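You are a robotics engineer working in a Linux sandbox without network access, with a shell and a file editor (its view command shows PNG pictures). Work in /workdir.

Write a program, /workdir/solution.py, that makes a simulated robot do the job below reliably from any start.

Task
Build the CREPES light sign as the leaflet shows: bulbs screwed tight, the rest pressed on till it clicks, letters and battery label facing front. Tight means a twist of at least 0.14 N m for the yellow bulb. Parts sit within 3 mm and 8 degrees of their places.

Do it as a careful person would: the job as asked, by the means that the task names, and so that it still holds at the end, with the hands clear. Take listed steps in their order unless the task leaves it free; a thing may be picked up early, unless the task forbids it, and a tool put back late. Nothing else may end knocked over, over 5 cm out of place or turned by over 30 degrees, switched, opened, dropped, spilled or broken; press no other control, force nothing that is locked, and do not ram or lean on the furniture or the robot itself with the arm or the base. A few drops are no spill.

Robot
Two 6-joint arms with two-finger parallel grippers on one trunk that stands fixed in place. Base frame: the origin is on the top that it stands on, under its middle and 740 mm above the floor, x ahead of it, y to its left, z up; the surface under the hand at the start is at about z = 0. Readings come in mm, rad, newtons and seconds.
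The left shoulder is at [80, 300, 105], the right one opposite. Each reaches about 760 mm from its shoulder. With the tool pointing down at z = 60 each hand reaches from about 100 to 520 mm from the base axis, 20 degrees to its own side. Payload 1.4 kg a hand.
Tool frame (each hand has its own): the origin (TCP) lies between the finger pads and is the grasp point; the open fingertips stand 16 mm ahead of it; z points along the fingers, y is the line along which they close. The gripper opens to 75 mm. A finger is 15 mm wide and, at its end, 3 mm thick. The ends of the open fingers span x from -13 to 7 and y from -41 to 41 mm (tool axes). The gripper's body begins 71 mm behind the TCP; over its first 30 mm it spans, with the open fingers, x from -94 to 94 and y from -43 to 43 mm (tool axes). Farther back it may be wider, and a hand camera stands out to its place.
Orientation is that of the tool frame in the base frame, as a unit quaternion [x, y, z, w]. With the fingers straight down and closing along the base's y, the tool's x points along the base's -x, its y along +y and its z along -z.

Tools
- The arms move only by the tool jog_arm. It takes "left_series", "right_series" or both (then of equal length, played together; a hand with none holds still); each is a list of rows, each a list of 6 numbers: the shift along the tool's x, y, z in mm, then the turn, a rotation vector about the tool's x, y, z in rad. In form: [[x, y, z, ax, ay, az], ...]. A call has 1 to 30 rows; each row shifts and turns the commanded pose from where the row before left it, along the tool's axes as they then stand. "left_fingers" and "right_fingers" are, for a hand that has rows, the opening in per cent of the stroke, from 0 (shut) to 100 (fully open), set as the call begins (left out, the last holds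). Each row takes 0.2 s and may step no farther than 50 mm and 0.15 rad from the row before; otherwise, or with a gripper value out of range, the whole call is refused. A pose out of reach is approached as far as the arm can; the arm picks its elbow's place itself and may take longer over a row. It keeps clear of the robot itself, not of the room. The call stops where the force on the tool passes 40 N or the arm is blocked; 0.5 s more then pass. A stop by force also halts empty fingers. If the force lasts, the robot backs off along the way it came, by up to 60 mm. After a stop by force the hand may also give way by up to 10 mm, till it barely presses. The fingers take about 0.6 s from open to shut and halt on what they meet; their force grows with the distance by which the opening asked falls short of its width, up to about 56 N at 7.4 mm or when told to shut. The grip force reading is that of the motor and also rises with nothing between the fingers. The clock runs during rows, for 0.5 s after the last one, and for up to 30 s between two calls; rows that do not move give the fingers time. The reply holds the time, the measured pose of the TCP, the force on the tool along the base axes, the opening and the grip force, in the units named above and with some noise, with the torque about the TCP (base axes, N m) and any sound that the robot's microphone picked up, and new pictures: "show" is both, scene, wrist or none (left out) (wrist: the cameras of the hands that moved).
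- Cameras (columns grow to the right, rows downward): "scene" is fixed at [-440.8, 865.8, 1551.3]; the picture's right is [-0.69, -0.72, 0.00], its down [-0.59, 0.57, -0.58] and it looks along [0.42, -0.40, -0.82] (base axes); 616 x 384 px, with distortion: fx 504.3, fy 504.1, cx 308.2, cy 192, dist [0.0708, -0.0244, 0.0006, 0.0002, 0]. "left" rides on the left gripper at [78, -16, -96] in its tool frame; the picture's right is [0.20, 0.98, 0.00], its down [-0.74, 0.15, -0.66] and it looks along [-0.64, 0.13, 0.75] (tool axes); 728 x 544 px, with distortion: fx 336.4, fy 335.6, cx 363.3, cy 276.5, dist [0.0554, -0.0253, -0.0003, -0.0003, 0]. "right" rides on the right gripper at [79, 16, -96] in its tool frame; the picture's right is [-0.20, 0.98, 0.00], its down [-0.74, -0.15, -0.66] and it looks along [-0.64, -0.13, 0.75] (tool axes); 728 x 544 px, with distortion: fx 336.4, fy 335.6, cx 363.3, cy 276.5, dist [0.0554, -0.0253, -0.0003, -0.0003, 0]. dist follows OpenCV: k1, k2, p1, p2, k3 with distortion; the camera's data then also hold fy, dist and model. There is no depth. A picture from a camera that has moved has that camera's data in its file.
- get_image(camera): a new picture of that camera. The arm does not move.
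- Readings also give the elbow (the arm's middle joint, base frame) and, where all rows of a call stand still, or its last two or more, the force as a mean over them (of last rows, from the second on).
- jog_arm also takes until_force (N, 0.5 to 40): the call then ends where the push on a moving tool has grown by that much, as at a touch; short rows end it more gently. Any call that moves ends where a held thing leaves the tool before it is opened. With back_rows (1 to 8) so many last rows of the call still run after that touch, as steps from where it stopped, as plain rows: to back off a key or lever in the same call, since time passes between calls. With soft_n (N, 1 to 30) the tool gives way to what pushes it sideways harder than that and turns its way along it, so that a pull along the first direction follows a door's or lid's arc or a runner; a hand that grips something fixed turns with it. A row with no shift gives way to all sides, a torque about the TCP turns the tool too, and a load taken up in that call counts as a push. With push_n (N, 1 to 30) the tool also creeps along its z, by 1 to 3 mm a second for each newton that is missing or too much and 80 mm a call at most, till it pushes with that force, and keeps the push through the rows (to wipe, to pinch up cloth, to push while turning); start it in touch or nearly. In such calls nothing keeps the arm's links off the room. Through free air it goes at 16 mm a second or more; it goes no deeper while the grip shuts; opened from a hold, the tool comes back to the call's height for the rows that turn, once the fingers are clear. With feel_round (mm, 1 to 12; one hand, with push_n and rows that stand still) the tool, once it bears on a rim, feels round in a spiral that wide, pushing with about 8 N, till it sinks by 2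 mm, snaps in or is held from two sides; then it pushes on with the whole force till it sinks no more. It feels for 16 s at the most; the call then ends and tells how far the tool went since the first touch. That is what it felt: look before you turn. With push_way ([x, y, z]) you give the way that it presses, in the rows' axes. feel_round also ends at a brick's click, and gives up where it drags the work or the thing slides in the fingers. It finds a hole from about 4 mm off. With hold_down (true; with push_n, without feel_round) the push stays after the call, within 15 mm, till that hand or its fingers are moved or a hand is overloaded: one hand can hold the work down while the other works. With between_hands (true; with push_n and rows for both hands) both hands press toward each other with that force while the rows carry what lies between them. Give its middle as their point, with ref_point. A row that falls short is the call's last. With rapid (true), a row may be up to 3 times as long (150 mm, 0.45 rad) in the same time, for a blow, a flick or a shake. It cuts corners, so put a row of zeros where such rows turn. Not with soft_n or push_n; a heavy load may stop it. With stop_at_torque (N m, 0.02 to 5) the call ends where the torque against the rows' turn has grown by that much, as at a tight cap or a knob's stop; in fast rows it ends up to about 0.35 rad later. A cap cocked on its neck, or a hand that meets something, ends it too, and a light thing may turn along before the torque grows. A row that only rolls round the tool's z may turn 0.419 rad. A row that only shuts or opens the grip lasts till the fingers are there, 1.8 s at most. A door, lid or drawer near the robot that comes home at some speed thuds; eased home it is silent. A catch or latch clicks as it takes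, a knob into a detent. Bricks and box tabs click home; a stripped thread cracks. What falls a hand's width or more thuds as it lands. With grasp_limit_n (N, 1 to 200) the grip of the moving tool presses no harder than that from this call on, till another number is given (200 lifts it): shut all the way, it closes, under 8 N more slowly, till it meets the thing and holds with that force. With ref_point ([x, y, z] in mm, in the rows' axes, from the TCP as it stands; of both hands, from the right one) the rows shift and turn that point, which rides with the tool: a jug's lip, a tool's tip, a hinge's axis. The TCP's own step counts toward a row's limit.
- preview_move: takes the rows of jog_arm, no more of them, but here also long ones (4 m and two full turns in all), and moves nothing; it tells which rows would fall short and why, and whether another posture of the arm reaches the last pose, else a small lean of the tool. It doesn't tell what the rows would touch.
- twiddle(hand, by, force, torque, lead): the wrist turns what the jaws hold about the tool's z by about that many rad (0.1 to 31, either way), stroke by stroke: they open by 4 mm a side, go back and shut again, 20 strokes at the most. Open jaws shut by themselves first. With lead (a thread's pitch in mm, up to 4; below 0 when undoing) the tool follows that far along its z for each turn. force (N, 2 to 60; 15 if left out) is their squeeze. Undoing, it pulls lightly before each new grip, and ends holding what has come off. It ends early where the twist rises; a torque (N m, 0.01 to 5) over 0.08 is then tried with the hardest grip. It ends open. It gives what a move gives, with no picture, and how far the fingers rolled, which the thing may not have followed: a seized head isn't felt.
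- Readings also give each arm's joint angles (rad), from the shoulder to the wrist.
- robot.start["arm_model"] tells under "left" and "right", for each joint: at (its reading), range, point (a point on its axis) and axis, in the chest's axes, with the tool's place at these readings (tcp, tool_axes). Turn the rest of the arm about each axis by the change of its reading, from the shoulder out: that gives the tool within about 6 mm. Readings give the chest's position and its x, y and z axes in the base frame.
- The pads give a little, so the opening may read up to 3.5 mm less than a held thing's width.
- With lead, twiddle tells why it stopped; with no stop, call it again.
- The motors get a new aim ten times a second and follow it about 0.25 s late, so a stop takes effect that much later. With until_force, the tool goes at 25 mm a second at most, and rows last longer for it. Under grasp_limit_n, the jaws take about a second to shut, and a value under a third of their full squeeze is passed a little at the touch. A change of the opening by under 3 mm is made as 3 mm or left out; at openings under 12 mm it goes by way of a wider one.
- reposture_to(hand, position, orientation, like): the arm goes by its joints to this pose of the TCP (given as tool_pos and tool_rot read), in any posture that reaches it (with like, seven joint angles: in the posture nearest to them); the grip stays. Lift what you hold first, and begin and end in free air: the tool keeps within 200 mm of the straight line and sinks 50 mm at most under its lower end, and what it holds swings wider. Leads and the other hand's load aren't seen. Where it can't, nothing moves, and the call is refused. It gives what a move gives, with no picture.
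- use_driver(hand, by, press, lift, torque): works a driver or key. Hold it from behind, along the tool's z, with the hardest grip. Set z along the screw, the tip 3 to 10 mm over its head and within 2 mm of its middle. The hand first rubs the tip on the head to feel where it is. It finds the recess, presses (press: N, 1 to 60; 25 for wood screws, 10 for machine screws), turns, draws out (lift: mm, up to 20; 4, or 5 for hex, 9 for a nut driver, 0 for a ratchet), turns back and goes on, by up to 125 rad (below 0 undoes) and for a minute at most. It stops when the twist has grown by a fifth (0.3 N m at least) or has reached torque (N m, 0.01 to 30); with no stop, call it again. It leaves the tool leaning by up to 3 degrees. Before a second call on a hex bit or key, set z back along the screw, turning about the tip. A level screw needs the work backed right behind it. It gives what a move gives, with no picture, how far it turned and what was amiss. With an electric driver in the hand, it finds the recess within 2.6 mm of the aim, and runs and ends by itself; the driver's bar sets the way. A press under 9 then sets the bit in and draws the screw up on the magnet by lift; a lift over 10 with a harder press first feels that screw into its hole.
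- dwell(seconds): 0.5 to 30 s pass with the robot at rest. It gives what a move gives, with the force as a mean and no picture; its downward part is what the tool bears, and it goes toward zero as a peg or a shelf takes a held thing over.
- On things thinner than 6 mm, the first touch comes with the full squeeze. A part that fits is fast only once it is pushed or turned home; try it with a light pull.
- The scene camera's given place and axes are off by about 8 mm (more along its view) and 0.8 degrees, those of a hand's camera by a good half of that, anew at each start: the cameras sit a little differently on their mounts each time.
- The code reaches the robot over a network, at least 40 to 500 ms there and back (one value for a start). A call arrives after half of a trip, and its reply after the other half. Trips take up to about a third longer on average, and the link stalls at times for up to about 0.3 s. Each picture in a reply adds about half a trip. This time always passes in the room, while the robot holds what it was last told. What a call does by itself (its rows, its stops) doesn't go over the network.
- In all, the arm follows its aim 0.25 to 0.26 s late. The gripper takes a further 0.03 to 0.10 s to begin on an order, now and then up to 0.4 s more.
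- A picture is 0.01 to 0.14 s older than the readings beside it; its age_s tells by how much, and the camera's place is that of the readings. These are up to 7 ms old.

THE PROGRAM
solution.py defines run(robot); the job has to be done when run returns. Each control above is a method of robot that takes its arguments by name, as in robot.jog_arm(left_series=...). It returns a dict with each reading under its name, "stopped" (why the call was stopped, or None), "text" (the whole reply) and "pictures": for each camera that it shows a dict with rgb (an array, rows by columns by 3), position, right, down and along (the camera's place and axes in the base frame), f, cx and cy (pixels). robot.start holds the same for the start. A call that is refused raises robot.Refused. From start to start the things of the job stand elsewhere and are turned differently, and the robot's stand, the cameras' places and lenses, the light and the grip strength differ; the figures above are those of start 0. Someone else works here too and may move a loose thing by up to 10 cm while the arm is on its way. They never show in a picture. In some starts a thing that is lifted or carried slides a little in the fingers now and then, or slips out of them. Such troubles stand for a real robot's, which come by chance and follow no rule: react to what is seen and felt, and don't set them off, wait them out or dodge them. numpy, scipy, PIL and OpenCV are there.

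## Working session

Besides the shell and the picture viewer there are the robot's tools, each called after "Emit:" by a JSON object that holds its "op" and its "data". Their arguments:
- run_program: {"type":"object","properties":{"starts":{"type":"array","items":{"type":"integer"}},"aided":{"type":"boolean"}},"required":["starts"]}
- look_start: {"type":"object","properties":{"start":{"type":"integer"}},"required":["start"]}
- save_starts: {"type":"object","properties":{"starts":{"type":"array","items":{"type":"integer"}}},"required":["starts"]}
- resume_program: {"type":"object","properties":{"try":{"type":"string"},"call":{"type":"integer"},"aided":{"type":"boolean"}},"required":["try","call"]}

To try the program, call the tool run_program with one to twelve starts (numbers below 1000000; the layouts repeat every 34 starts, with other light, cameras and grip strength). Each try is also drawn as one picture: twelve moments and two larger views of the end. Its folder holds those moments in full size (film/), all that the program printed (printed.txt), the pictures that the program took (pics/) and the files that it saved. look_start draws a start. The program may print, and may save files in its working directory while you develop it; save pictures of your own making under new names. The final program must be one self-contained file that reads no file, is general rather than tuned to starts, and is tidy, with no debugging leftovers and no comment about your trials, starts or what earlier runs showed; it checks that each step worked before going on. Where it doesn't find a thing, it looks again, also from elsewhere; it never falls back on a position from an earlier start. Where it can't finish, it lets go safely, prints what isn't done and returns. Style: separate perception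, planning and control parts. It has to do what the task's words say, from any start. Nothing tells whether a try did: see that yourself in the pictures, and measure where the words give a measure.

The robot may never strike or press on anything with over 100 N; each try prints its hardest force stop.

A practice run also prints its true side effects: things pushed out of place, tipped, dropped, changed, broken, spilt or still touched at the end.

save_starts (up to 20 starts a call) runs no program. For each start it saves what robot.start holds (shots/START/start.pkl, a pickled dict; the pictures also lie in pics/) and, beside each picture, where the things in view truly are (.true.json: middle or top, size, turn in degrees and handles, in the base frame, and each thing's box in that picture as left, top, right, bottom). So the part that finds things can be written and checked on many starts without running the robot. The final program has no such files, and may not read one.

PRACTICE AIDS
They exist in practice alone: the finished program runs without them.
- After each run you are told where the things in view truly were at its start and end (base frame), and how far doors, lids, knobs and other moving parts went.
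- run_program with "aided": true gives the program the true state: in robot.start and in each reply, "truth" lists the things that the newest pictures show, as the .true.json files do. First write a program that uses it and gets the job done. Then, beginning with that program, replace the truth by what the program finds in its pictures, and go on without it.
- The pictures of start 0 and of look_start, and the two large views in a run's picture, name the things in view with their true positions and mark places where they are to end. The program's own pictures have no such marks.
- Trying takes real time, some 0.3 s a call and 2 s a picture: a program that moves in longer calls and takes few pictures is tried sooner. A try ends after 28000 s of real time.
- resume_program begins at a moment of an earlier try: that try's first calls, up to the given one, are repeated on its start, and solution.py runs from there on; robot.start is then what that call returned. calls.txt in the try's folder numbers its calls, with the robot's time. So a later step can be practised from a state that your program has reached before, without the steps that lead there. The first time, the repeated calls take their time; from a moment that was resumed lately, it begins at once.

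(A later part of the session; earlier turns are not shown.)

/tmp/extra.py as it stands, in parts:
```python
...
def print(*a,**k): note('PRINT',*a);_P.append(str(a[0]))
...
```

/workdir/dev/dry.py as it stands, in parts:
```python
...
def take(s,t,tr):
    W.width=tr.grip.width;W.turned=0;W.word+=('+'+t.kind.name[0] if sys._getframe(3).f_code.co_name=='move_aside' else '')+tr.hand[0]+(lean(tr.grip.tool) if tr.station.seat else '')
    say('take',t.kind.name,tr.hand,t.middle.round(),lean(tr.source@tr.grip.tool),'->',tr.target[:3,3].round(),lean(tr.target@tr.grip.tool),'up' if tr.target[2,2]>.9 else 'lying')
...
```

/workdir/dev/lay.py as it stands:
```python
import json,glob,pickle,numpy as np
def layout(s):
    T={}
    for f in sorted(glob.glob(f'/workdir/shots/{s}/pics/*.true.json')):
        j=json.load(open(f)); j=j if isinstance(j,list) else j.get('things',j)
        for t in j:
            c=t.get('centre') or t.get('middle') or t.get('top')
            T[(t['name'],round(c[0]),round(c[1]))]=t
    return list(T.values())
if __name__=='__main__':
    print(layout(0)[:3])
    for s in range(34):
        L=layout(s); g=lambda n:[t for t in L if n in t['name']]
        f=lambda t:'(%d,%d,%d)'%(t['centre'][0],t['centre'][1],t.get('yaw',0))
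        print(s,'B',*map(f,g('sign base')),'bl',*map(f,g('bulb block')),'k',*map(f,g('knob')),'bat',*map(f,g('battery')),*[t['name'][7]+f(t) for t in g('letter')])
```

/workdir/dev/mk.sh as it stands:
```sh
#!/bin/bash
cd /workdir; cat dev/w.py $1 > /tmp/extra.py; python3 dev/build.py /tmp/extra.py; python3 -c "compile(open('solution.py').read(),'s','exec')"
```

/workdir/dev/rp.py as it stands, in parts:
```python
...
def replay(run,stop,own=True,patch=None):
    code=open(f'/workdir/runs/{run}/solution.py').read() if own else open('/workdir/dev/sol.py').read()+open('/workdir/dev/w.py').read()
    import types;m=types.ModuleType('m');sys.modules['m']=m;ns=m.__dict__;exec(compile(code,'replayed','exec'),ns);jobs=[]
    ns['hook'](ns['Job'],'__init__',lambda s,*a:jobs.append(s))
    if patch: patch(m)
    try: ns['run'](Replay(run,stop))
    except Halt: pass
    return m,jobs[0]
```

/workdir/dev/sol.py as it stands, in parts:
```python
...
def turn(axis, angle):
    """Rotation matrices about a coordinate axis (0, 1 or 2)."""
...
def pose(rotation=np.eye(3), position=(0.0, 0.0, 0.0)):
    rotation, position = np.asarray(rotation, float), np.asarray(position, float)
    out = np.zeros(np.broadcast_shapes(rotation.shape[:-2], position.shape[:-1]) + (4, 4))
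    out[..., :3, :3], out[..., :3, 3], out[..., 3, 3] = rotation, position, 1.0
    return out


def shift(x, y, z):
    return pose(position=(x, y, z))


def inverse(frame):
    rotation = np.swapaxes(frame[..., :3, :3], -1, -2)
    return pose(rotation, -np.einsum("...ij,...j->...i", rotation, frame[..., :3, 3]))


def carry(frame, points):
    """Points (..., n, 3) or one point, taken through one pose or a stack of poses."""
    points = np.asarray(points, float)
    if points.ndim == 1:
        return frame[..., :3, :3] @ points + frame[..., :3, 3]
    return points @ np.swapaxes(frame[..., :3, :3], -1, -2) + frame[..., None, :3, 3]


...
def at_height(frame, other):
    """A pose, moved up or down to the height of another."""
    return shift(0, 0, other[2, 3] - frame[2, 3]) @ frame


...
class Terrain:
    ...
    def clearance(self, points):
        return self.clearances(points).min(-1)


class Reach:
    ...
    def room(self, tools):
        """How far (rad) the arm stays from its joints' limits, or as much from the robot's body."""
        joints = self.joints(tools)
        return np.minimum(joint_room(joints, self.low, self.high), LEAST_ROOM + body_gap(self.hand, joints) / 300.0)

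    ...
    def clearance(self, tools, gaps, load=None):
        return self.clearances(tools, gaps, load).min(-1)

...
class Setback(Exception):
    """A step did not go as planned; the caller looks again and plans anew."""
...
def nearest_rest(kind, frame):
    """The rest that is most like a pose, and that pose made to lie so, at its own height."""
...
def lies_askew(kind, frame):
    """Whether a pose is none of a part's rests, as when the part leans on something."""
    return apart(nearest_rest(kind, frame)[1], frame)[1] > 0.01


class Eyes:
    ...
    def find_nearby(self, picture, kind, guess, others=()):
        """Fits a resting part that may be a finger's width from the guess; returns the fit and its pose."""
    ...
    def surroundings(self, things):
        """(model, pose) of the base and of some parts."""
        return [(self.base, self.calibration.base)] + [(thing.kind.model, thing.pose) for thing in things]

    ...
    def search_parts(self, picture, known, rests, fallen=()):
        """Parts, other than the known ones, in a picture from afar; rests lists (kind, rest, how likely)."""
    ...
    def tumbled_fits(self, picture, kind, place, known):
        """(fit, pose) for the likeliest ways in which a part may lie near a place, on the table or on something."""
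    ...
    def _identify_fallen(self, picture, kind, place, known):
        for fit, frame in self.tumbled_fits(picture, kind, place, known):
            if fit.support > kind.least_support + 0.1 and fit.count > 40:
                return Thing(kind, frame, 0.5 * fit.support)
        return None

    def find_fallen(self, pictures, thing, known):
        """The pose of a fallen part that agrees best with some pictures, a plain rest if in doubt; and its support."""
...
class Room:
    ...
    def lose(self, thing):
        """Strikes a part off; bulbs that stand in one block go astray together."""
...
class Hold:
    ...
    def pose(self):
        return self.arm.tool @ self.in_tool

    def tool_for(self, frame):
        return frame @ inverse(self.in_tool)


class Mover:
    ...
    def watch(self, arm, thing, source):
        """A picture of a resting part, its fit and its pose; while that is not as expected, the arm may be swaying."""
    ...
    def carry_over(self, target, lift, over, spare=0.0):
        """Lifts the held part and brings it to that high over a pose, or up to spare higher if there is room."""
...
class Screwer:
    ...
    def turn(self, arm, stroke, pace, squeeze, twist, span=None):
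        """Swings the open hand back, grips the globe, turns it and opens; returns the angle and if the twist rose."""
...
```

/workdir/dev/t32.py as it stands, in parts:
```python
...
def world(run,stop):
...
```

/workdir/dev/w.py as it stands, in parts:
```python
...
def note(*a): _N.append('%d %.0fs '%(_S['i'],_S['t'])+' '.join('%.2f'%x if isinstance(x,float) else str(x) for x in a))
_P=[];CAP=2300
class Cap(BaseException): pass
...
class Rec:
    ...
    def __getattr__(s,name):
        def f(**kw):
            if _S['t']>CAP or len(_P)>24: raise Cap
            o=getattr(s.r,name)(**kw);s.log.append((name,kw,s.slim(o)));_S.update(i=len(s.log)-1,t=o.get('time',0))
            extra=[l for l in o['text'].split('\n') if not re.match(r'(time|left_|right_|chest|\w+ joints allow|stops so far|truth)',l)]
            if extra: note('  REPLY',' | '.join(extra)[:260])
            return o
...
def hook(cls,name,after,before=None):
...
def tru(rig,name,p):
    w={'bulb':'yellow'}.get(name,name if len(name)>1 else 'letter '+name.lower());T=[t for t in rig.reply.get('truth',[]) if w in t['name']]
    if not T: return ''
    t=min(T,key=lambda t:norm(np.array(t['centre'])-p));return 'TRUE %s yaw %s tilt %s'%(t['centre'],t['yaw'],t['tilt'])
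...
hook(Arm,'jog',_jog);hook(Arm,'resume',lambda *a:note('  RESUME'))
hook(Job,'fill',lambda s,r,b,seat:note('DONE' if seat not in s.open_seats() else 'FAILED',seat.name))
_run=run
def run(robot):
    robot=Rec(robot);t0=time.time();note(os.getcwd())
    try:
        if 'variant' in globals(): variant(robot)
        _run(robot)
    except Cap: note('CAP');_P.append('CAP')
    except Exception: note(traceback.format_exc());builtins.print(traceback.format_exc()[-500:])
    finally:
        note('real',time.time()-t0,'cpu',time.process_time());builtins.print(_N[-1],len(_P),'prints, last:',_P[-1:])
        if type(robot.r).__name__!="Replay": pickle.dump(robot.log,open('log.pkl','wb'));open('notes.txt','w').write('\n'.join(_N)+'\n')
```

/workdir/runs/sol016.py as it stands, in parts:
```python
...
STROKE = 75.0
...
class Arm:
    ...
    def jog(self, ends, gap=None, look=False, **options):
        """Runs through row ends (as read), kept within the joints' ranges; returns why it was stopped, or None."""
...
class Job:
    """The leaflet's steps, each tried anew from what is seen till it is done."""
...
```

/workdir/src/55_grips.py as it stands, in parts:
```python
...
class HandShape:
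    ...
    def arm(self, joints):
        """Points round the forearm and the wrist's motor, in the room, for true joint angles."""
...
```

```bash
cd /workdir
python3 - <<'E'
s=open('/workdir/dev/w.py').read()
s=s.replace("len(_P)>24","len(_P)>MOSTP").replace("_P=[];CAP=2300","_P=[];CAP=2300;MOSTP=24;_ST=[]")
s=s.replace("hook(Job,'fill'","""def _state(s):
    c=s.rig.calibration;return dict(i=_S['i'],values=c.values.copy(),spread=c.spread.copy(),mounts={h:a.mount for h,a in s.rig.arms.items()},things=[(t.kind.name,t.pose,t.seat is not None) for t in s.room.things],fallen=[k.name for k in s.room.fallen],ceiling=s.room.ceiling.copy(),fixtures=s.room.fixtures.copy(),accounted=s.room.accounted.copy())
hook(Scout,'look',lambda s,r,*a:s.room.fallen and _ST.append(_state(s)))
def _lie(k,f): return '%s %s tilt %.0f low %.0f%s'%(k.name,carry(f,k.model.middle).round(),57.3*np.arccos(f[2,2].clip(-1,1)),carry(f,k.shell)[:,2].min(),' ASKEW'*bool(lies_askew(k,f)))
hook(Eyes,'find_fallen',lambda s,r,b,p,t,k:note('  FALLEN',_lie(t.kind,r[0]),r[1],'was',_lie(t.kind,t.pose),tru(s.rig,t.kind.name,t.middle)))
hook(Eyes,'_identify_fallen',lambda s,r,b,p,k,c,n:note('  tumbled?',c.round(),r and _lie(k,r.pose)))
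hook(Job,'fill'""",1)
s=s.replace("pickle.dump(robot.log,open('log.pkl','wb'));","pickle.dump(robot.log,open('log.pkl','wb'));pickle.dump(_ST,open('states.pkl','wb'));")
open('/workdir/dev/w.py','w').write(s)
E
cat > dev/v_drop.py <<'E'
def variant(robot):
    global CAP,MOSTP,MOST_MOVES
    CAP,MOSTP,MOST_MOVES=2700,70,12
    rnd=np.random.default_rng(int(robot.start['left_tool_pos'][0]*10));done=set();old=Job.deliver;oldfill=Job.fill;cur={}
    def fill(s,seat): cur['seat']=seat;oldfill(s,seat)
    def deliver(s,station,target,lift):
        h=s.mover.hold;seat=cur.get('seat')
        if lift and seat and not h.thing.kind.round and seat.kind==h.thing.kind.name and seat not in done and (station.seat or rnd.random()<.35):
            reach=s.mover.reach(h.arm,h.thing);B=s.rig.calibration.base
            for k in range(600):
                p=carry(B,[rnd.uniform(-220,220),rnd.uniform(-95,90),0]);f=pose(turn(2,rnd.uniform(-1,1))@(target if k%2 else h.pose)[:3,:3]);P=carry(f,h.thing.kind.shell)
                f=shift(*(p-P.mean(0))[:2],rnd.uniform(75,150)-P[:,2].min())@f;t=h.tool_for(f)
                if reach.room(t)>.05 and reach.clearance(t,STROKE,carry(h.in_tool,h.thing.kind.shell))>14:
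                    done.add(seat);s.mover.carry_over(f,lift,0.);h.arm.jog([h.arm.aim]*5,STROKE,look=True)
                    note('LET FALL',_lie(h.thing.kind,h.pose),'on base',carry(inverse(B),p).round())
                    h.thing.pose,h.thing.dropped,s.mover.hold=h.pose,True,None;s.room.lose(h.thing);raise Setback('let fall')
        old(s,station,target,lift)
    Job.deliver,Job.fill=deliver,fill
E
dev/mk.sh dev/v_drop.py; sed -n 1,80p dev/dry.py
```

```text
"""dry run: python3 dry.py [-v] layouts... ; kinematic robot, true-pose eyes"""
from u import *
import pickle,sol,builtins,traceback,types
from lay import layout
V='-v' in sys.argv
W=types.SimpleNamespace()
def say(*a):
    W.log.append(' '.join(map(str,a)))
    if V: builtins.print('%4d'%W.robot.t,*a,flush=True)
sol.print=lambda *a:(W.bad.append(str(a[0])),say('PRINT',*a))
sol.DRAG_PRESS=0.
class Fake:
    class Refused(Exception): pass
    def __init__(s):
        d=pickle.load(open('/workdir/shots/%d/start.pkl'%W.n,'rb'));s.T={h:pose(Rotation.from_quat(d[h+'_tool_rot']).as_matrix(),d[h+'_tool_pos']) for h in HANDS};s.gap={h:75. for h in HANDS};s.t=0;s.n=0;s.pics=0;s.start=s.reply(None)
    def reply(s,stopped):
        o={'left_wrist_force':[0,0,0],'right_wrist_force':[0,0,0],'stopped':stopped,'pictures':{h:None for h in HANDS}}
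        for h in HANDS: o.update({h+'_tool_pos':s.T[h][:3,3].copy(),h+'_tool_rot':Rotation.from_matrix(s.T[h][:3,:3]).as_quat(),h+'_finger_gap':s.gap[h]})
        return o
    def jog_arm(s,**kw):
        h=[h for h in HANDS if h+'_series' in kw][0];s.t+=.8;s.n+=1;s.pics+='show' in kw
        if h+'_fingers' in kw:
            g=kw[h+'_fingers']*.75;s.gap[h]=W.width-1 if g==0 and 'grasp_limit_n' in kw else g;s.t+=.7
        for r in kw[h+'_series']:
            new=s.T[h]@from_step(np.array(r));s.t+=.2
            if 'stop_at_torque' in kw:
                W.turned-=Rotation.from_matrix(new[:3,:3]@s.T[h][:3,:3].T).as_rotvec()[2]
                if W.turned>19: W.turned=19;return s.reply('the torque grew')
            W.sweep+=[blend(s.T[h],new,k) for k in (.33,.66,1)];s.T[h]=new;q=arm_joints(h,new)
            if joint_room(q)<-.05: W.warn.add('joint%d'%np.argmin(np.minimum(q-JOINT_LOW,JOINT_HIGH-q)));say('joint limit',h,np.degrees(q).round())
            if body_gap(h,q)<-3: W.warn.add('body');say('body',h,body_gap(h,q))
        collide(s,h);return s.reply(None)
def collide(s,h):
    T=np.array(W.sweep);W.sweep=[];job=W.job;hold=job.mover.hold
    if not job.rig.calibration.sightings or sys._getframe(4).f_code.co_name=='bear': return
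    H=W.true.copy();sh=job.rig.arms[h].shape
    for t in job.room.things+job.room.lost:
        if not(hold and t is hold.thing) and t is not W.target: stamp_points(H,carry(t.pose,t.kind.skin))
    for n,P in (('hand',carry(T,sh.opened(s.gap[h]))),('arm',sh.arm(arm_joints(h,T))))+((('load',carry(T,carry(hold.in_tool,hold.thing.kind.shell))),) if hold and hold.arm.hand==h and sys._getframe(4).f_code.co_name in('move','travel') else ()):
        P=P[9:] if n=='load' and len(P)>9 and hold.thing.kind.name=='bulb' else P;d=(P[...,2]-H[map_cells(P)]);k=np.unravel_index(d.argmin(),d.shape)
        if d.min()<-3: W.warn.add('HIT-'+n);say('HIT',n,h,P[k].round(),d.min().round(),[sys._getframe(k).f_code.co_name for k in (4,5,6,7)])
def mount(s,arm):
    y=-SIDE[arm.hand];R=np.array([[-.2*y,.98,0],[-.74,-.15*y,-.66],[-.64,-.13*y,.75]]).T
    arm.mount=pose(Rotation.from_matrix(R).as_matrix(),[78,16*y,-96]);arm.mount_support=1
Eyes.find_mount=mount
class Pic:
    def __init__(s,arm): s.arm=arm;s.camera=arm.tool@arm.mount
    def pixels_of(s,p): return p
    def shows(s,p): return np.ones(len(p))
Eyes.picture=lambda s,arm,wait=False:Pic(arm)
def survey(s):
    K=s.eyes.kinds;L=W.L;room=s.room;b=[t for t in L if 'sign base' in t['name']][0];C=s.rig.calibration
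    C.values[-3:]=*b['centre'][:2],np.radians(b['yaw']);C.sightings=[None]
    for t in L:
        n=t['name'];c=t['centre'];T=on_table(c[0],c[1],np.radians(t['yaw']))
        k=K[n[7].upper()] if 'letter' in n else K['battery'] if 'battery' in n else K['knob'] if 'knob' in n else K['bulb'] if 'yellow' in n else None
        if k and room.lacks(k) and not any(norm(o.middle[:2]-c[:2])<10 for o in room.things): room.enter(Thing(k,T@k.rests[0]))
    for k in K.values():
        if room.lacks(k): W.warn.add('truth lacks '+k.name)
    H=cv2.dilate(truemap([t for t in L if 'block' not in t['name']]),disc(8))[::2,::2];lv=np.array(LEVELS+(TALLEST,))
    room.ceiling[:]=lv[np.searchsorted(lv,np.minimum(H,TALLEST))];room.ceiling[:52]=TALLEST
    W.true=np.zeros(MAP_SHAPE,np.int16)
    for arm in s.rig.arms.values(): room.landmarks.append(.93*arm.tool[:2,3]);s.mover.rise(arm,325)
    W.robot.t=100;W.true=truemap(L);stamp_points(W.true,carry(C.base,room.base_skin))
Scout.survey=survey
Scout.look_round=lambda s,w,any_rest=False:(say('look round',len(s.look(w))),setattr(W,'word',W.word+'?'))
def find_lost(s):
    for t in list(s.room.lost):
        for arm in s.rig.arms.values(): s.mover.rise(arm,125.)
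        s.look(Wish(table_points(t.middle,130,26),270));s.room.lost.remove(t);s.room.enter(Thing(t.kind,t.pose))
Scout.find_lost=find_lost
Eyes.find_nearby=lambda s,p,k,g,*a:(Fit(g,None,1.,99,99),g)
def label(s,p,frame):
    m=s.kinds['battery'].model.middle;true=frame@shift(*m)@pose(W.flip)@shift(*-m)
    if unit(p.camera[:3,3]-carry(true,[0,-14,56]))@-true[:3,1]>.2: W.flip=np.eye(3);return true
Eyes.read_label=label
def sight(s,arm,thing,source): thing.pose=source;return source
Mover.sight=sight;Mover.regard=lambda s,p:None
Fitter.locate=lambda s,p,seat:(p,s.rig.calibration.base@seat.frame)
Eyes.find_on_seat=lambda s,p,k,seat,place:-W.turned/19*11.5
```

```bash
cd /workdir/dev && cat > t33.py <<'E'
from t32 import *
L,rig,eyes,room,pic=world('016_start36',348);kind=eyes.kinds['R']
t0=time.time();P=[pic(i) for i in (349,357)]
th=eyes.search_parts(P[0],room.things,[(kind,r,.8) for r in kind.rests],[kind]);print([(t.middle,t.credit) for t in th],time.time()-t0)
t=th[0];t.pose=at_height(t.pose,nearest_rest(kind,t.pose)[0])
f,s=eyes.find_fallen(P,t,room.things);print(carry(f,kind.model.middle),np.degrees(np.arccos(f[2,2])),s,time.time()-t0)
fit,g=eyes.find_nearby(pic(350),kind,f,eyes.surroundings(room.things));print(fit.support,fit.count,carry(g,kind.model.middle))
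print(eyes._identify_fallen(P[0],kind,np.array([300,175,20.]),room.things).middle)
b=eyes.kinds['battery'];print(len(eyes.tumbled_fits(P[0],b,np.array([300,175,20.]),room.things)),time.time()-t0)
E
python3 t33.py
```

```text
[(array([296.53, 174.96,  23.73]), np.float64(0.23798866840911148))] 0.87135910987854
[296.75 183.01  37.78] 71.33057979915883 0.6845668215422441 37.64647340774536
0.7930175782396216 93 [297.38 184.52  38.83]
[296.72 183.58  39.07]
6 70.0375452041626
```

Emit:
{"op": "run_program", "data": {"starts": [69,71,73,75,77,79,81,83,85,87,89,91], "aided": true}}

```text
start 69: the program ran to its end; ended at 2708 s after 606 calls; force stops 0; side effects: none; picture: runs/017_start69/film.png
truly, at the start (base frame, mm): sign base middle [473.0, -41.0, 37.0], turned -84.0 degrees; yellow bulb middle [463.0, -310.0, 37.0], turned -86.0 degrees; yellow bulb middle [539.0, -304.0, 37.0], turned -86.0 degrees; yellow bulb middle [469.0, -386.0, 37.0], turned -86.0 degrees; yellow bulb middle [545.0, -380.0, 37.0], turned -86.0 degrees; dimmer knob middle [627.0, -308.0, 11.0], turned 133.0 degrees; battery pack middle [312.0, -462.0, 14.0], turned -2.0 degrees; letter c block middle [174.0, 379.0, 13.0], turned 117.0 degrees; letter r block middle [313.0, 222.0, 13.0], turned 44.0 degrees; letter e block middle [443.0, 463.0, 13.0], turned -141.0 degrees; letter p block middle [573.0, 266.0, 13.0], turned -5.0 degrees; letter e block middle [691.0, 345.0, 13.0], turned -27.0 degrees; letter s block middle [260.0, 21.0, 13.0], turned -41.0 degrees; bulb block middle [504.0, -345.0, 11.0], turned -86.0 degrees; lid middle [757.0, 520.0, 154.0], turned -96.0 degrees; coffee jar middle [757.0, 520.0, 82.0], turned -96.0 degrees
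truly, at the end (base frame, mm): sign base middle [473.0, -41.0, 37.0], turned -84.0 degrees; yellow bulb middle [429.0, -9.0, 63.0], turned -20.0 degrees; yellow bulb middle [444.0, -152.0, 63.0], turned -65.0 degrees; yellow bulb middle [422.0, 62.0, 63.0], turned 22.0 degrees; yellow bulb middle [437.0, -81.0, 63.0], turned -82.0 degrees; dimmer knob middle [415.0, 129.0, 44.0], turned -6.0 degrees; battery pack middle [452.0, -223.0, 68.0], turned -84.0 degrees; letter c block middle [501.0, 118.0, 105.0], turned -85.0 degrees; letter r block middle [414.0, 30.0, 54.0], turned 177.0 degrees; letter e block middle [527.0, -129.0, 106.0], turned -84.0 degrees; letter p block middle [521.0, -67.0, 106.0], turned -84.0 degrees; letter e block middle [514.0, -5.0, 106.0], turned -84.0 degrees; letter s block middle [164.0, -205.0, 13.0], turned 50.0 degrees; bulb block middle [504.0, -345.0, 11.0], turned -86.0 degrees
606 2708s real 8257.32 cpu 1476.25 39 prints, last: ['CAP']

start 71: the program ran to its end; ended at 2318 s after 545 calls; force stops 0; side effects: none; picture: runs/017_start71/film.png
truly, at the start (base frame, mm): sign base middle [370.0, -95.0, 37.0], turned -139.0 degrees; yellow bulb middle [429.0, -340.0, 37.0], turned -89.0 degrees; yellow bulb middle [505.0, -339.0, 37.0], turned -89.0 degrees; yellow bulb middle [430.0, -416.0, 37.0], turned -89.0 degrees; yellow bulb middle [506.0, -415.0, 37.0], turned -89.0 degrees; dimmer knob middle [504.0, -515.0, 11.0], turned -27.0 degrees; battery pack middle [685.0, -337.0, 14.0], turned -11.0 degrees; letter c block middle [590.0, 386.0, 13.0], turned 160.0 degrees; letter r block middle [399.0, 214.0, 13.0], turned 108.0 degrees; letter e block middle [514.0, 216.0, 13.0], turned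 -18.0 degrees; letter p block middle [587.0, 211.0, 13.0], turned -65.0 degrees; letter e block middle [271.0, 237.0, 13.0], turned -133.0 degrees; letter s block middle [493.0, 363.0, 13.0], turned -12.0 degrees; bulb block middle [468.0, -377.0, 11.0], turned -89.0 degrees; leaflet middle [711.0, -50.0, 133.0], turned -90.0 degrees; coffee jar middle [757.0, 470.0, 82.0], turned -96.0 degrees
truly, at the end (base frame, mm): sign base middle [370.0, -95.0, 37.0], turned -139.0 degrees; yellow bulb middle [425.0, 6.0, 63.0], turned 40.0 degrees; yellow bulb middle [316.0, -88.0, 63.0], turned 101.0 degrees; yellow bulb middle [370.0, -41.0, 63.0], turned 176.0 degrees; yellow bulb middle [262.0, -136.0, 63.0], turned 100.0 degrees; dimmer knob middle [475.0, 51.0, 44.0], turned 43.0 degrees; battery pack middle [209.0, -182.0, 68.0], turned -139.0 degrees; letter c block middle [516.0, -27.0, 105.0], turned -138.0 degrees; letter r block middle [469.0, -67.0, 106.0], turned -138.0 degrees; letter e block middle [213.0, -125.0, 45.0], turned -50.0 degrees; letter p block middle [286.0, -114.0, 54.0], turned -24.0 degrees; letter e block middle [423.0, -108.0, 106.0], turned -139.0 degrees; letter s block middle [283.0, -231.0, 106.0], turned -139.0 degrees; bulb block middle [468.0, -377.0, 11.0], turned -90.0 degrees
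545 2318s real 8164.82 cpu 1478.45 56 prints, last: ['Not done: letter 4 (P), letter 5 (E)']

start 73: the program ran to its end; ended at 2419 s after 557 calls; force stops 0; side effects: none; picture: runs/017_start73/film.png
truly, at the start (base frame, mm): sign base middle [387.0, -21.0, 37.0], turned -88.0 degrees; yellow bulb middle [434.0, -277.0, 37.0], turned -91.0 degrees; yellow bulb middle [510.0, -279.0, 37.0], turned -91.0 degrees; yellow bulb middle [433.0, -353.0, 37.0], turned -91.0 degrees; yellow bulb middle [509.0, -355.0, 37.0], turned -91.0 degrees; dimmer knob middle [264.0, -197.0, 11.0], turned 10.0 degrees; battery pack middle [342.0, -417.0, 14.0], turned -12.0 degrees; letter c block middle [357.0, 432.0, 13.0], turned 77.0 degrees; letter r block middle [456.0, 394.0, 13.0], turned 172.0 degrees; letter e block middle [489.0, 272.0, 13.0], turned -174.0 degrees; letter p block middle [670.0, 409.0, 13.0], turned 31.0 degrees; letter e block middle [215.0, 93.0, 13.0], turned -91.0 degrees; letter s block middle [402.0, 268.0, 13.0], turned 40.0 degrees; bulb block middle [471.0, -316.0, 11.0], turned -91.0 degrees; leaflet middle [658.0, -27.0, 133.0], turned -89.0 degrees; lid middle [707.0, 520.0, 154.0], turned -96.0 degrees
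truly, at the end (base frame, mm): sign base middle [387.0, -21.0, 37.0], turned -88.0 degrees; yellow bulb middle [348.0, -59.0, 63.0], turned -148.0 degrees; yellow bulb middle [350.0, -131.0, 63.0], turned -103.0 degrees; battery pack middle [353.0, -202.0, 68.0], turned -88.0 degrees; letter e block middle [430.0, 11.0, 106.0], turned -88.0 degrees; letter p block middle [387.0, -175.0, 69.0], turned -140.0 degrees; letter e block middle [118.0, 203.0, 24.0], turned -115.0 degrees; letter s block middle [437.0, -175.0, 106.0], turned -88.0 degrees; bulb block middle [471.0, -316.0, 11.0], turned -91.0 degrees
557 2419s real 8344.01 cpu 1531.96 61 prints, last: ['Not done: letter 4 (P), letter 5 (E)']

start 75: the program ran to its end; ended at 1840 s after 466 calls; force stops 0; side effects: none; picture: runs/017_start75/film.png
truly, at the start (base frame, mm): sign base middle [331.0, 15.0, 37.0], turned -171.0 degrees; yellow bulb middle [527.0, -215.0, 37.0], turned -115.0 degrees; yellow bulb middle [596.0, -247.0, 37.0], turned -115.0 degrees; yellow bulb middle [495.0, -284.0, 37.0], turned -115.0 degrees; yellow bulb middle [564.0, -316.0, 37.0], turned -115.0 degrees; dimmer knob middle [360.0, -179.0, 11.0], turned -165.0 degrees; battery pack middle [269.0, -349.0, 14.0], turned 23.0 degrees; letter c block middle [421.0, 393.0, 13.0], turned 60.0 degrees; letter r block middle [521.0, 223.0, 13.0], turned 28.0 degrees; letter e block middle [540.0, 409.0, 13.0], turned 80.0 degrees; letter p block middle [640.0, 429.0, 13.0], turned 4.0 degrees; letter e block middle [318.0, 460.0, 13.0], turned -14.0 degrees; letter s block middle [354.0, 197.0, 13.0], turned -78.0 degrees; bulb block middle [546.0, -266.0, 11.0], turned -115.0 degrees; leaflet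 middle [708.0, 95.0, 133.0], turned -94.0 degrees; sugar box middle [757.0, -420.0, 27.0], turned -95.0 degrees
truly, at the end (base frame, mm): sign base middle [331.0, 16.0, 37.0], turned -171.0 degrees; yellow bulb middle [218.0, 39.0, 63.0], turned 58.0 degrees; yellow bulb middle [432.0, 72.0, 63.0], turned -96.0 degrees; yellow bulb middle [290.0, 50.0, 63.0], turned -17.0 degrees; battery pack middle [184.0, 28.0, 61.0], turned -162.0 degrees; letter c block middle [491.0, -5.0, 105.0], turned -172.0 degrees; letter r block middle [430.0, -15.0, 106.0], turned -171.0 degrees; letter e block middle [246.0, -43.0, 106.0], turned -171.0 degrees; letter p block middle [307.0, -34.0, 106.0], turned -171.0 degrees; letter e block middle [369.0, -24.0, 106.0], turned -171.0 degrees; letter s block middle [96.0, -177.0, 23.0], turned 139.0 degrees
466 1840s real 6184.89 cpu 944.06 50 prints, last: ['Not done: battery, letter 6 (S)']

start 77: the program ran to its end; ended at 2700 s after 749 calls; force stops 12, the hardest at 51 N; side effects: none; picture: runs/017_start77/film.png
truly, at the start (base frame, mm): sign base middle [305.0, 99.0, 37.0], turned -180.0 degrees; yellow bulb middle [394.0, -227.0, 37.0], turned -67.0 degrees; yellow bulb middle [464.0, -198.0, 37.0], turned -67.0 degrees; yellow bulb middle [423.0, -298.0, 37.0], turned -67.0 degrees; yellow bulb middle [493.0, -268.0, 37.0], turned -67.0 degrees; dimmer knob middle [476.0, -121.0, 11.0], turned -126.0 degrees; battery pack middle [229.0, -104.0, 14.0], turned 63.0 degrees; letter c block middle [211.0, 490.0, 13.0], turned -54.0 degrees; letter r block middle [577.0, 38.0, 13.0], turned -1.0 degrees; letter e block middle [203.0, 360.0, 13.0], turned 56.0 degrees; letter p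 block middle [495.0, 541.0, 13.0], turned 61.0 degrees; letter e block middle [344.0, 387.0, 13.0], turned 20.0 degrees; letter s block middle [445.0, 321.0, 13.0], turned -162.0 degrees; bulb block middle [443.0, -248.0, 11.0], turned -67.0 degrees; leaflet middle [720.0, 61.0, 133.0], turned -88.0 degrees; sugar box middle [757.0, -470.0, 27.0], turned -95.0 degrees
truly, at the end (base frame, mm): sign base middle [305.0, 99.0, 37.0], turned -180.0 degrees; yellow bulb middle [197.0, 138.0, 63.0], turned 145.0 degrees; battery pack middle [126.0, 137.0, 68.0], turned -179.0 degrees; letter c block middle [460.0, 55.0, 105.0], turned -180.0 degrees; letter r block middle [398.0, 55.0, 106.0], turned -179.0 degrees; letter e block middle [336.0, 54.0, 106.0], turned -179.0 degrees; letter e block middle [104.0, 68.0, 74.0], turned -172.0 degrees; letter s block middle [203.0, -85.0, 43.0], turned -151.0 degrees; bulb block middle [443.0, -248.0, 11.0], turned -68.0 degrees
749 2700s real 8311.30 cpu 1284.65 47 prints, last: ['CAP']

start 79: the program ran to its end; ended at 2248 s after 533 calls; force stops 0; side effects: none; picture: runs/017_start79/film.png
truly, at the start (base frame, mm): sign base middle [400.0, 77.0, 37.0], turned -91.0 degrees; yellow bulb middle [475.0, -202.0, 37.0], turned -125.0 degrees; yellow bulb middle [537.0, -246.0, 37.0], turned -125.0 degrees; yellow bulb middle [431.0, -264.0, 37.0], turned -125.0 degrees; yellow bulb middle [493.0, -308.0, 37.0], turned -125.0 degrees; dimmer knob middle [216.0, -236.0, 11.0], turned -97.0 degrees; battery pack middle [242.0, -124.0, 14.0], turned -19.0 degrees; letter c block middle [637.0, 363.0, 13.0], turned -153.0 degrees; letter r block middle [311.0, 495.0, 13.0], turned -39.0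 degrees; letter e block middle [449.0, 371.0, 13.0], turned -9.0 degrees; letter p block middle [544.0, 273.0, 13.0], turned 104.0 degrees; letter e block middle [282.0, 375.0, 13.0], turned 4.0 degrees; letter s block middle [171.0, 400.0, 13.0], turned 42.0 degrees; bulb block middle [484.0, -255.0, 11.0], turned -125.0 degrees; sugar box middle [757.0, -470.0, 27.0], turned -95.0 degrees; leaflet middle [697.0, -3.0, 133.0], turned -89.0 degrees
truly, at the end (base frame, mm): sign base middle [400.0, 77.0, 37.0], turned -91.0 degrees; yellow bulb middle [359.0, -31.0, 63.0], turned -94.0 degrees; battery pack middle [583.0, 47.0, 39.0], turned 173.0 degrees; letter c block middle [447.0, 231.0, 105.0], turned -91.0 degrees; letter e block middle [445.0, 107.0, 106.0], turned -91.0 degrees; letter p block middle [445.0, 45.0, 106.0], turned -91.0 degrees; letter e block middle [444.0, -17.0, 106.0], turned -90.0 degrees; letter s block middle [443.0, -79.0, 106.0], turned -91.0 degrees
533 2248s real 7314.87 cpu 1175.33 30 prints, last: ['Not done: battery']

start 81: the program ran to its end; ended at 2707 s after 610 calls; force stops 0; side effects: none; picture: runs/017_start81/film.png
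truly, at the start (base frame, mm): sign base middle [412.0, 0.0, 37.0], turned -90.0 degrees; yellow bulb middle [406.0, -286.0, 37.0], turned -103.0 degrees; yellow bulb middle [480.0, -304.0, 37.0], turned -103.0 degrees; yellow bulb middle [389.0, -360.0, 37.0], turned -103.0 degrees; yellow bulb middle [463.0, -378.0, 37.0], turned -103.0 degrees; dimmer knob middle [433.0, -470.0, 11.0], turned -72.0 degrees; battery pack middle [561.0, -120.0, 14.0], turned -5.0 degrees; letter c block middle [548.0, 410.0, 13.0], turned -108.0 degrees; letter r block middle [476.0, 276.0, 13.0], turned -144.0 degrees; letter e block middle [206.0, 420.0, 13.0], turned -28.0 degrees; letter p block middle [295.0, 247.0, 13.0], turned 167.0 degrees; letter e block middle [258.0, 320.0, 13.0], turned -96.0 degrees; letter s block middle [257.0, 51.0, 13.0], turned -119.0 degrees; bulb block middle [434.0, -332.0, 11.0], turned -103.0 degrees; leaflet middle [717.0, 14.0, 133.0], turned -88.0 degrees; lid middle [757.0, 520.0, 154.0], turned -96.0 degrees
truly, at the end (base frame, mm): sign base middle [412.0, 0.0, 37.0], turned -90.0 degrees; yellow bulb middle [372.0, -108.0, 63.0], turned 106.0 degrees; dimmer knob middle [372.0, 175.0, 44.0], turned -58.0 degrees; battery pack middle [158.0, 22.0, 14.0], turned -34.0 degrees; letter e block middle [457.0, -93.0, 106.0], turned -90.0 degrees; letter p block middle [457.0, -31.0, 106.0], turned -90.0 degrees; letter e block middle [457.0, 31.0, 106.0], turned -90.0 degrees; letter s block middle [384.0, 424.0, 13.0], turned -136.0 degrees; bulb block middle [434.0, -332.0, 11.0], turned -103.0 degrees
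610 2707s real 8528.52 cpu 1568.42 33 prints, last: ['CAP']

start 83: the program ran to its end; ended at 117 s after 28 calls; force stops 0; side effects: none; picture: runs/017_start83/film.png
truly, at the start (base frame, mm): sign base middle [236.0, -20.0, 37.0], turned 59.0 degrees; yellow bulb middle [523.0, -274.0, 37.0], turned -106.0 degrees; yellow bulb middle [596.0, -295.0, 37.0], turned -106.0 degrees; yellow bulb middle [502.0, -347.0, 37.0], turned -106.0 degrees; yellow bulb middle [575.0, -368.0, 37.0], turned -106.0 degrees; dimmer knob middle [482.0, -448.0, 11.0], turned -149.0 degrees; battery pack middle [342.0, -337.0, 14.0], turned -1.0 degrees; letter c block middle [269.0, 287.0, 13.0], turned 172.0 degrees; letter r block middle [237.0, 474.0, 13.0], turned -15.0 degrees; letter e block middle [490.0, 442.0, 13.0], turned 106.0 degrees; letter p block middle [569.0, 273.0, 13.0], turned -68.0 degrees; letter e block middle [481.0, 346.0, 13.0], turned -61.0 degrees; letter s block middle [493.0, 174.0, 13.0], turned 73.0 degrees; bulb block middle [549.0, -321.0, 11.0], turned -106.0 degrees; lid middle [707.0, 520.0, 154.0], turned -96.0 degrees; coffee jar middle [707.0, 520.0, 82.0], turned -96.0 degrees
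truly, at the end (base frame, mm): sign base middle [236.0, -20.0, 37.0], turned 59.0 degrees; yellow bulb middle [523.0, -274.0, 37.0], turned -106.0 degrees; yellow bulb middle [596.0, -295.0, 37.0], turned -106.0 degrees; yellow bulb middle [502.0, -347.0, 37.0], turned -106.0 degrees; yellow bulb middle [575.0, -368.0, 37.0], turned -106.0 degrees; dimmer knob middle [482.0, -448.0, 11.0], turned -149.0 degrees; battery pack middle [342.0, -337.0, 14.0], turned -1.0 degrees; letter c block middle [269.0, 287.0, 13.0], turned 172.0 degrees; letter r block middle [237.0, 474.0, 13.0], turned -15.0 degrees; letter e block middle [490.0, 442.0, 13.0], turned 106.0 degrees; letter p block middle [569.0, 273.0, 13.0], turned -68.0 degrees; letter e block middle [481.0, 346.0, 13.0], turned -61.0 degrees; letter s block middle [493.0, 174.0, 13.0], turned 73.0 degrees
28 116s real 212.43 cpu 18.80 2 prints, last: ['Not done: bulb 1, bulb 2, bulb 3, bulb 4, knob, battery, letter 1 (C), letter 2 (R), letter 3 (E), letter 4 (P), letter 5 (E), letter 6 (S)']

start 85: the program ran to its end; ended at 2331 s after 541 calls; force stops 0; side effects: sign letter was dropped, not set down; sign letter was dropped, not set down; sign letter was dropped, not set down; picture: runs/017_start85/film.png
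truly, at the start (base frame, mm): sign base middle [330.0, -149.0, 37.0], turned -173.0 degrees; yellow bulb middle [391.0, -311.0, 37.0], turned -77.0 degrees; yellow bulb middle [465.0, -294.0, 37.0], turned -77.0 degrees; yellow bulb middle [408.0, -386.0, 37.0], turned -77.0 degrees; yellow bulb middle [482.0, -368.0, 37.0], turned -77.0 degrees; dimmer knob middle [601.0, -321.0, 11.0], turned 37.0 degrees; battery pack middle [221.0, -368.0, 14.0], turned -40.0 degrees; letter c block middle [246.0, 305.0, 13.0], turned 130.0 degrees; letter r block middle [493.0, 411.0, 13.0], turned 88.0 degrees; letter e block middle [649.0, 279.0, 13.0], turned -147.0 degrees; letter p block middle [540.0, 215.0, 13.0], turned -85.0 degrees; letter e block middle [491.0, 48.0, 13.0], turned -169.0 degrees; letter s block middle [283.0, 202.0, 13.0], turned 97.0 degrees; bulb block middle [436.0, -340.0, 11.0], turned -77.0 degrees; leaflet middle [711.0, -50.0, 133.0], turned -90.0 degrees; lid middle [757.0, 470.0, 154.0], turned -96.0 degrees
truly, at the end (base frame, mm): sign base middle [330.0, -149.0, 37.0], turned -173.0 degrees; yellow bulb middle [432.0, -95.0, 63.0], turned 142.0 degrees; yellow bulb middle [289.0, -114.0, 63.0], turned 22.0 degrees; yellow bulb middle [218.0, -123.0, 63.0], turned -158.0 degrees; dimmer knob middle [498.0, -87.0, 44.0], turned 43.0 degrees; battery pack middle [148.0, -132.0, 68.0], turned -173.0 degrees; letter c block middle [390.0, -64.0, 39.0], turned -83.0 degrees; letter e block middle [243.0, -205.0, 106.0], turned -173.0 degrees; letter p block middle [305.0, -197.0, 106.0], turned -173.0 degrees; letter e block middle [366.0, -189.0, 106.0], turned -173.0 degrees; letter s block middle [85.0, -16.0, 13.0], turned -156.0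 degrees; bulb block middle [436.0, -340.0, 11.0], turned -77.0 degrees
541 2331s real 8342.42 cpu 1695.28 55 prints, last: ['Not done: letter 1 (C), letter 6 (S)']

start 87: the program ran to its end; ended at 1638 s after 407 calls; force stops 0; side effects: none; picture: runs/017_start87/film.png
truly, at the start (base frame, mm): sign base middle [194.0, 22.0, 37.0], turned -89.0 degrees; yellow bulb middle [381.0, -164.0, 37.0], turned -123.0 degrees; yellow bulb middle [444.0, -206.0, 37.0], turned -123.0 degrees; yellow bulb middle [339.0, -227.0, 37.0], turned -123.0 degrees; yellow bulb middle [402.0, -269.0, 37.0], turned -123.0 degrees; dimmer knob middle [597.0, -128.0, 11.0], turned 149.0 degrees; battery pack middle [439.0, 118.0, 14.0], turned 145.0 degrees; letter c block middle [306.0, 470.0, 13.0], turned -155.0 degrees; letter r block middle [548.0, 252.0, 13.0], turned 129.0 degrees; letter e block middle [457.0, 474.0, 13.0], turned -166.0 degrees; letter p block middle [134.0, 483.0, 13.0], turned 133.0 degrees; letter e block middle [496.0, 586.0, 13.0], turned -176.0 degrees; letter s block middle [392.0, 609.0, 13.0], turned -13.0 degrees; bulb block middle [391.0, -217.0, 11.0], turned -123.0 degrees; sugar box middle [757.0, -370.0, 27.0], turned -95.0 degrees
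truly, at the end (base frame, mm): sign base middle [194.0, 22.0, 37.0], turned -89.0 degrees; yellow bulb middle [154.0, -14.0, 63.0], turned 107.0 degrees; yellow bulb middle [155.0, -86.0, 63.0], turned 90.0 degrees; yellow bulb middle [154.0, 58.0, 63.0], turned 164.0 degrees; battery pack middle [189.0, -37.0, 58.0], turned 167.0 degrees; letter c block middle [139.0, 86.0, 54.0], turned -160.0 degrees; letter r block middle [238.0, 116.0, 106.0], turned -89.0 degrees; letter e block middle [194.0, -142.0, 64.0], turned -172.0 degrees; letter s block middle [330.0, -127.0, 23.0], turned -122.0 degrees; bulb block middle [393.0, -218.0, 11.0], turned -125.0 degrees; leaflet middle [729.0, 114.0, 133.0], turned -90.0 degrees
407 1638s real 7120.35 cpu 1286.75 97 prints, last: ['CAP']

start 89: the program ran to its end; ended at 1984 s after 522 calls; force stops 0; side effects: none; picture: runs/017_start89/film.png
truly, at the start (base frame, mm): sign base middle [316.0, 57.0, 37.0], turned 165.0 degrees; yellow bulb middle [347.0, -411.0, 37.0], turned -73.0 degrees; yellow bulb middle [420.0, -389.0, 37.0], turned -73.0 degrees; yellow bulb middle [370.0, -484.0, 37.0], turned -73.0 degrees; yellow bulb middle [443.0, -461.0, 37.0], turned -73.0 degrees; dimmer knob middle [387.0, -243.0, 11.0], turned -103.0 degrees; battery pack middle [529.0, -130.0, 14.0], turned -103.0 degrees; letter c block middle [471.0, 273.0, 13.0], turned 1.0 degrees; letter r block middle [350.0, 445.0, 13.0], turned -173.0 degrees; letter e block middle [701.0, 294.0, 13.0], turned 15.0 degrees; letter p block middle [567.0, 426.0, 13.0], turned 45.0 degrees; letter e block middle [332.0, 274.0, 13.0], turned -142.0 degrees; letter s block middle [451.0, 404.0, 13.0], turned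 3.0 degrees; bulb block middle [395.0, -436.0, 11.0], turned -73.0 degrees; leaflet middle [709.0, -115.0, 133.0], turned -93.0 degrees; lid middle [757.0, 470.0, 154.0], turned -96.0 degrees
truly, at the end (base frame, mm): sign base middle [316.0, 57.0, 37.0], turned 165.0 degrees; yellow bulb middle [361.0, 86.0, 63.0], turned 105.0 degrees; yellow bulb middle [431.0, 67.0, 63.0], turned 136.0 degrees; yellow bulb middle [292.0, 105.0, 63.0], turned 100.0 degrees; yellow bulb middle [222.0, 124.0, 63.0], turned 167.0 degrees; dimmer knob middle [495.0, 49.0, 44.0], turned -111.0 degrees; battery pack middle [339.0, 51.0, 50.0], turned -62.0 degrees; letter c block middle [454.0, -27.0, 105.0], turned 165.0 degrees; letter r block middle [108.0, 114.0, 42.0], turned -22.0 degrees; letter e block middle [214.0, 38.0, 106.0], turned 165.0 degrees; letter p block middle [402.0, 67.0, 68.0], turned 71.0 degrees; letter e block middle [334.0, 5.0, 106.0], turned 165.0 degrees; letter s block middle [154.0, 54.0, 106.0], turned 165.0 degrees; bulb block middle [395.0, -436.0, 11.0], turned -73.0 degrees
522 1984s real 7399.36 cpu 1261.41 74 prints, last: ['CAP']

start 91: the program ran to its end; ended at 1801 s after 428 calls; force stops 0; side effects: none; picture: runs/017_start91/film.png
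truly, at the start (base frame, mm): sign base middle [320.0, -67.0, 37.0], turned 19.0 degrees; yellow bulb middle [460.0, -260.0, 37.0], turned -92.0 degrees; yellow bulb middle [536.0, -263.0, 37.0], turned -92.0 degrees; yellow bulb middle [457.0, -336.0, 37.0], turned -92.0 degrees; yellow bulb middle [533.0, -339.0, 37.0], turned -92.0 degrees; dimmer knob middle [304.0, -273.0, 11.0], turned -50.0 degrees; battery pack middle [601.0, -400.0, 14.0], turned 5.0 degrees; letter c block middle [507.0, 158.0, 13.0], turned -152.0 degrees; letter r block middle [648.0, 334.0, 13.0], turned 95.0 degrees; letter e block middle [255.0, 332.0, 13.0], turned 10.0 degrees; letter p block middle [257.0, 165.0, 13.0], turned 162.0 degrees; letter e block middle [397.0, 263.0, 13.0], turned -131.0 degrees; letter s block middle [421.0, 484.0, 13.0], turned -146.0 degrees; bulb block middle [497.0, -300.0, 11.0], turned -92.0 degrees; leaflet middle [718.0, 62.0, 133.0], turned -91.0 degrees; sugar box middle [757.0, -470.0, 27.0], turned -95.0 degrees
truly, at the end (base frame, mm): sign base middle [320.0, -67.0, 37.0], turned 19.0 degrees; yellow bulb middle [367.0, -93.0, 63.0], turned -41.0 degrees; yellow bulb middle [231.0, -140.0, 63.0], turned -57.0 degrees; yellow bulb middle [435.0, -70.0, 63.0], turned -57.0 degrees; yellow bulb middle [299.0, -116.0, 63.0], turned -42.0 degrees; dimmer knob middle [167.0, -162.0, 44.0], turned 90.0 degrees; battery pack middle [464.0, -47.0, 70.0], turned 19.0 degrees; letter e block middle [335.0, -104.0, 65.0], turned 8.0 degrees; letter p block middle [335.0, -14.0, 106.0], turned 19.0 degrees; letter e block middle [276.0, -34.0, 106.0], turned 20.0 degrees; letter s block middle [452.0, 26.0, 106.0], turned 19.0 degrees; bulb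 block middle [497.0, -300.0, 11.0], turned -92.0 degrees
428 1801s real 5891.88 cpu 917.36 70 prints, last: ['Not done: battery, letter 2 (R), letter 5 (E)']
```

```bash
cd /workdir
cut -c1-200 runs/017_start83/notes.txt | grep -v "head pan"
```

```text
0 0s /workdir/runs/017_start83
4 13s look 420.00 ('left', [-5.0, 88.0, 385.0])
5 18s look 420.00 ('left', [392.0, 198.0, 465.0])
6 23s look 420.00 ('left', [45.0, 1.0, 431.0])
7 29s look 420.00 ('left', [340.0, 356.0, 464.0])
9 36s look 420.00 ('right', [426.0, -214.0, 439.0])
10 40s look 420.00 ('right', [95.0, -20.0, 516.0])
12 48s look 420.00 ('right', [296.0, -314.0, 479.0])
13 51s look 420.00 ('right', [415.0, -155.0, 430.0])
15 61s look 420.00 ('left', [125.0, 1.0, 465.0])
17 71s look 420.00 ('right', [73.0, -116.0, 447.0])
18 76s look 420.00 ('right', [210.0, -262.0, 381.0])
20 82s look 420.00 ('left', [280.0, 245.0, 395.0])
22 91s look 420.00 ('left', [295.0, 11.0, 488.0])
23 95s look 420.00 ('left', [255.0, 97.0, 492.0])
25 106s look 420.00 ('right', [139.0, 14.0, 536.0])
27 114s look 420.00 ('left', [249.0, 323.0, 395.0])
27 114s PRINT Stopped: the sign's base was not found
28 116s PRINT Not done: bulb 1, bulb 2, bulb 3, bulb 4, knob, battery, letter 1 (C), letter 2 (R), letter 3 (E), letter 4 (P), letter 5 (E), letter 6 (S)
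28 116s real 212.43 cpu 18.80
```

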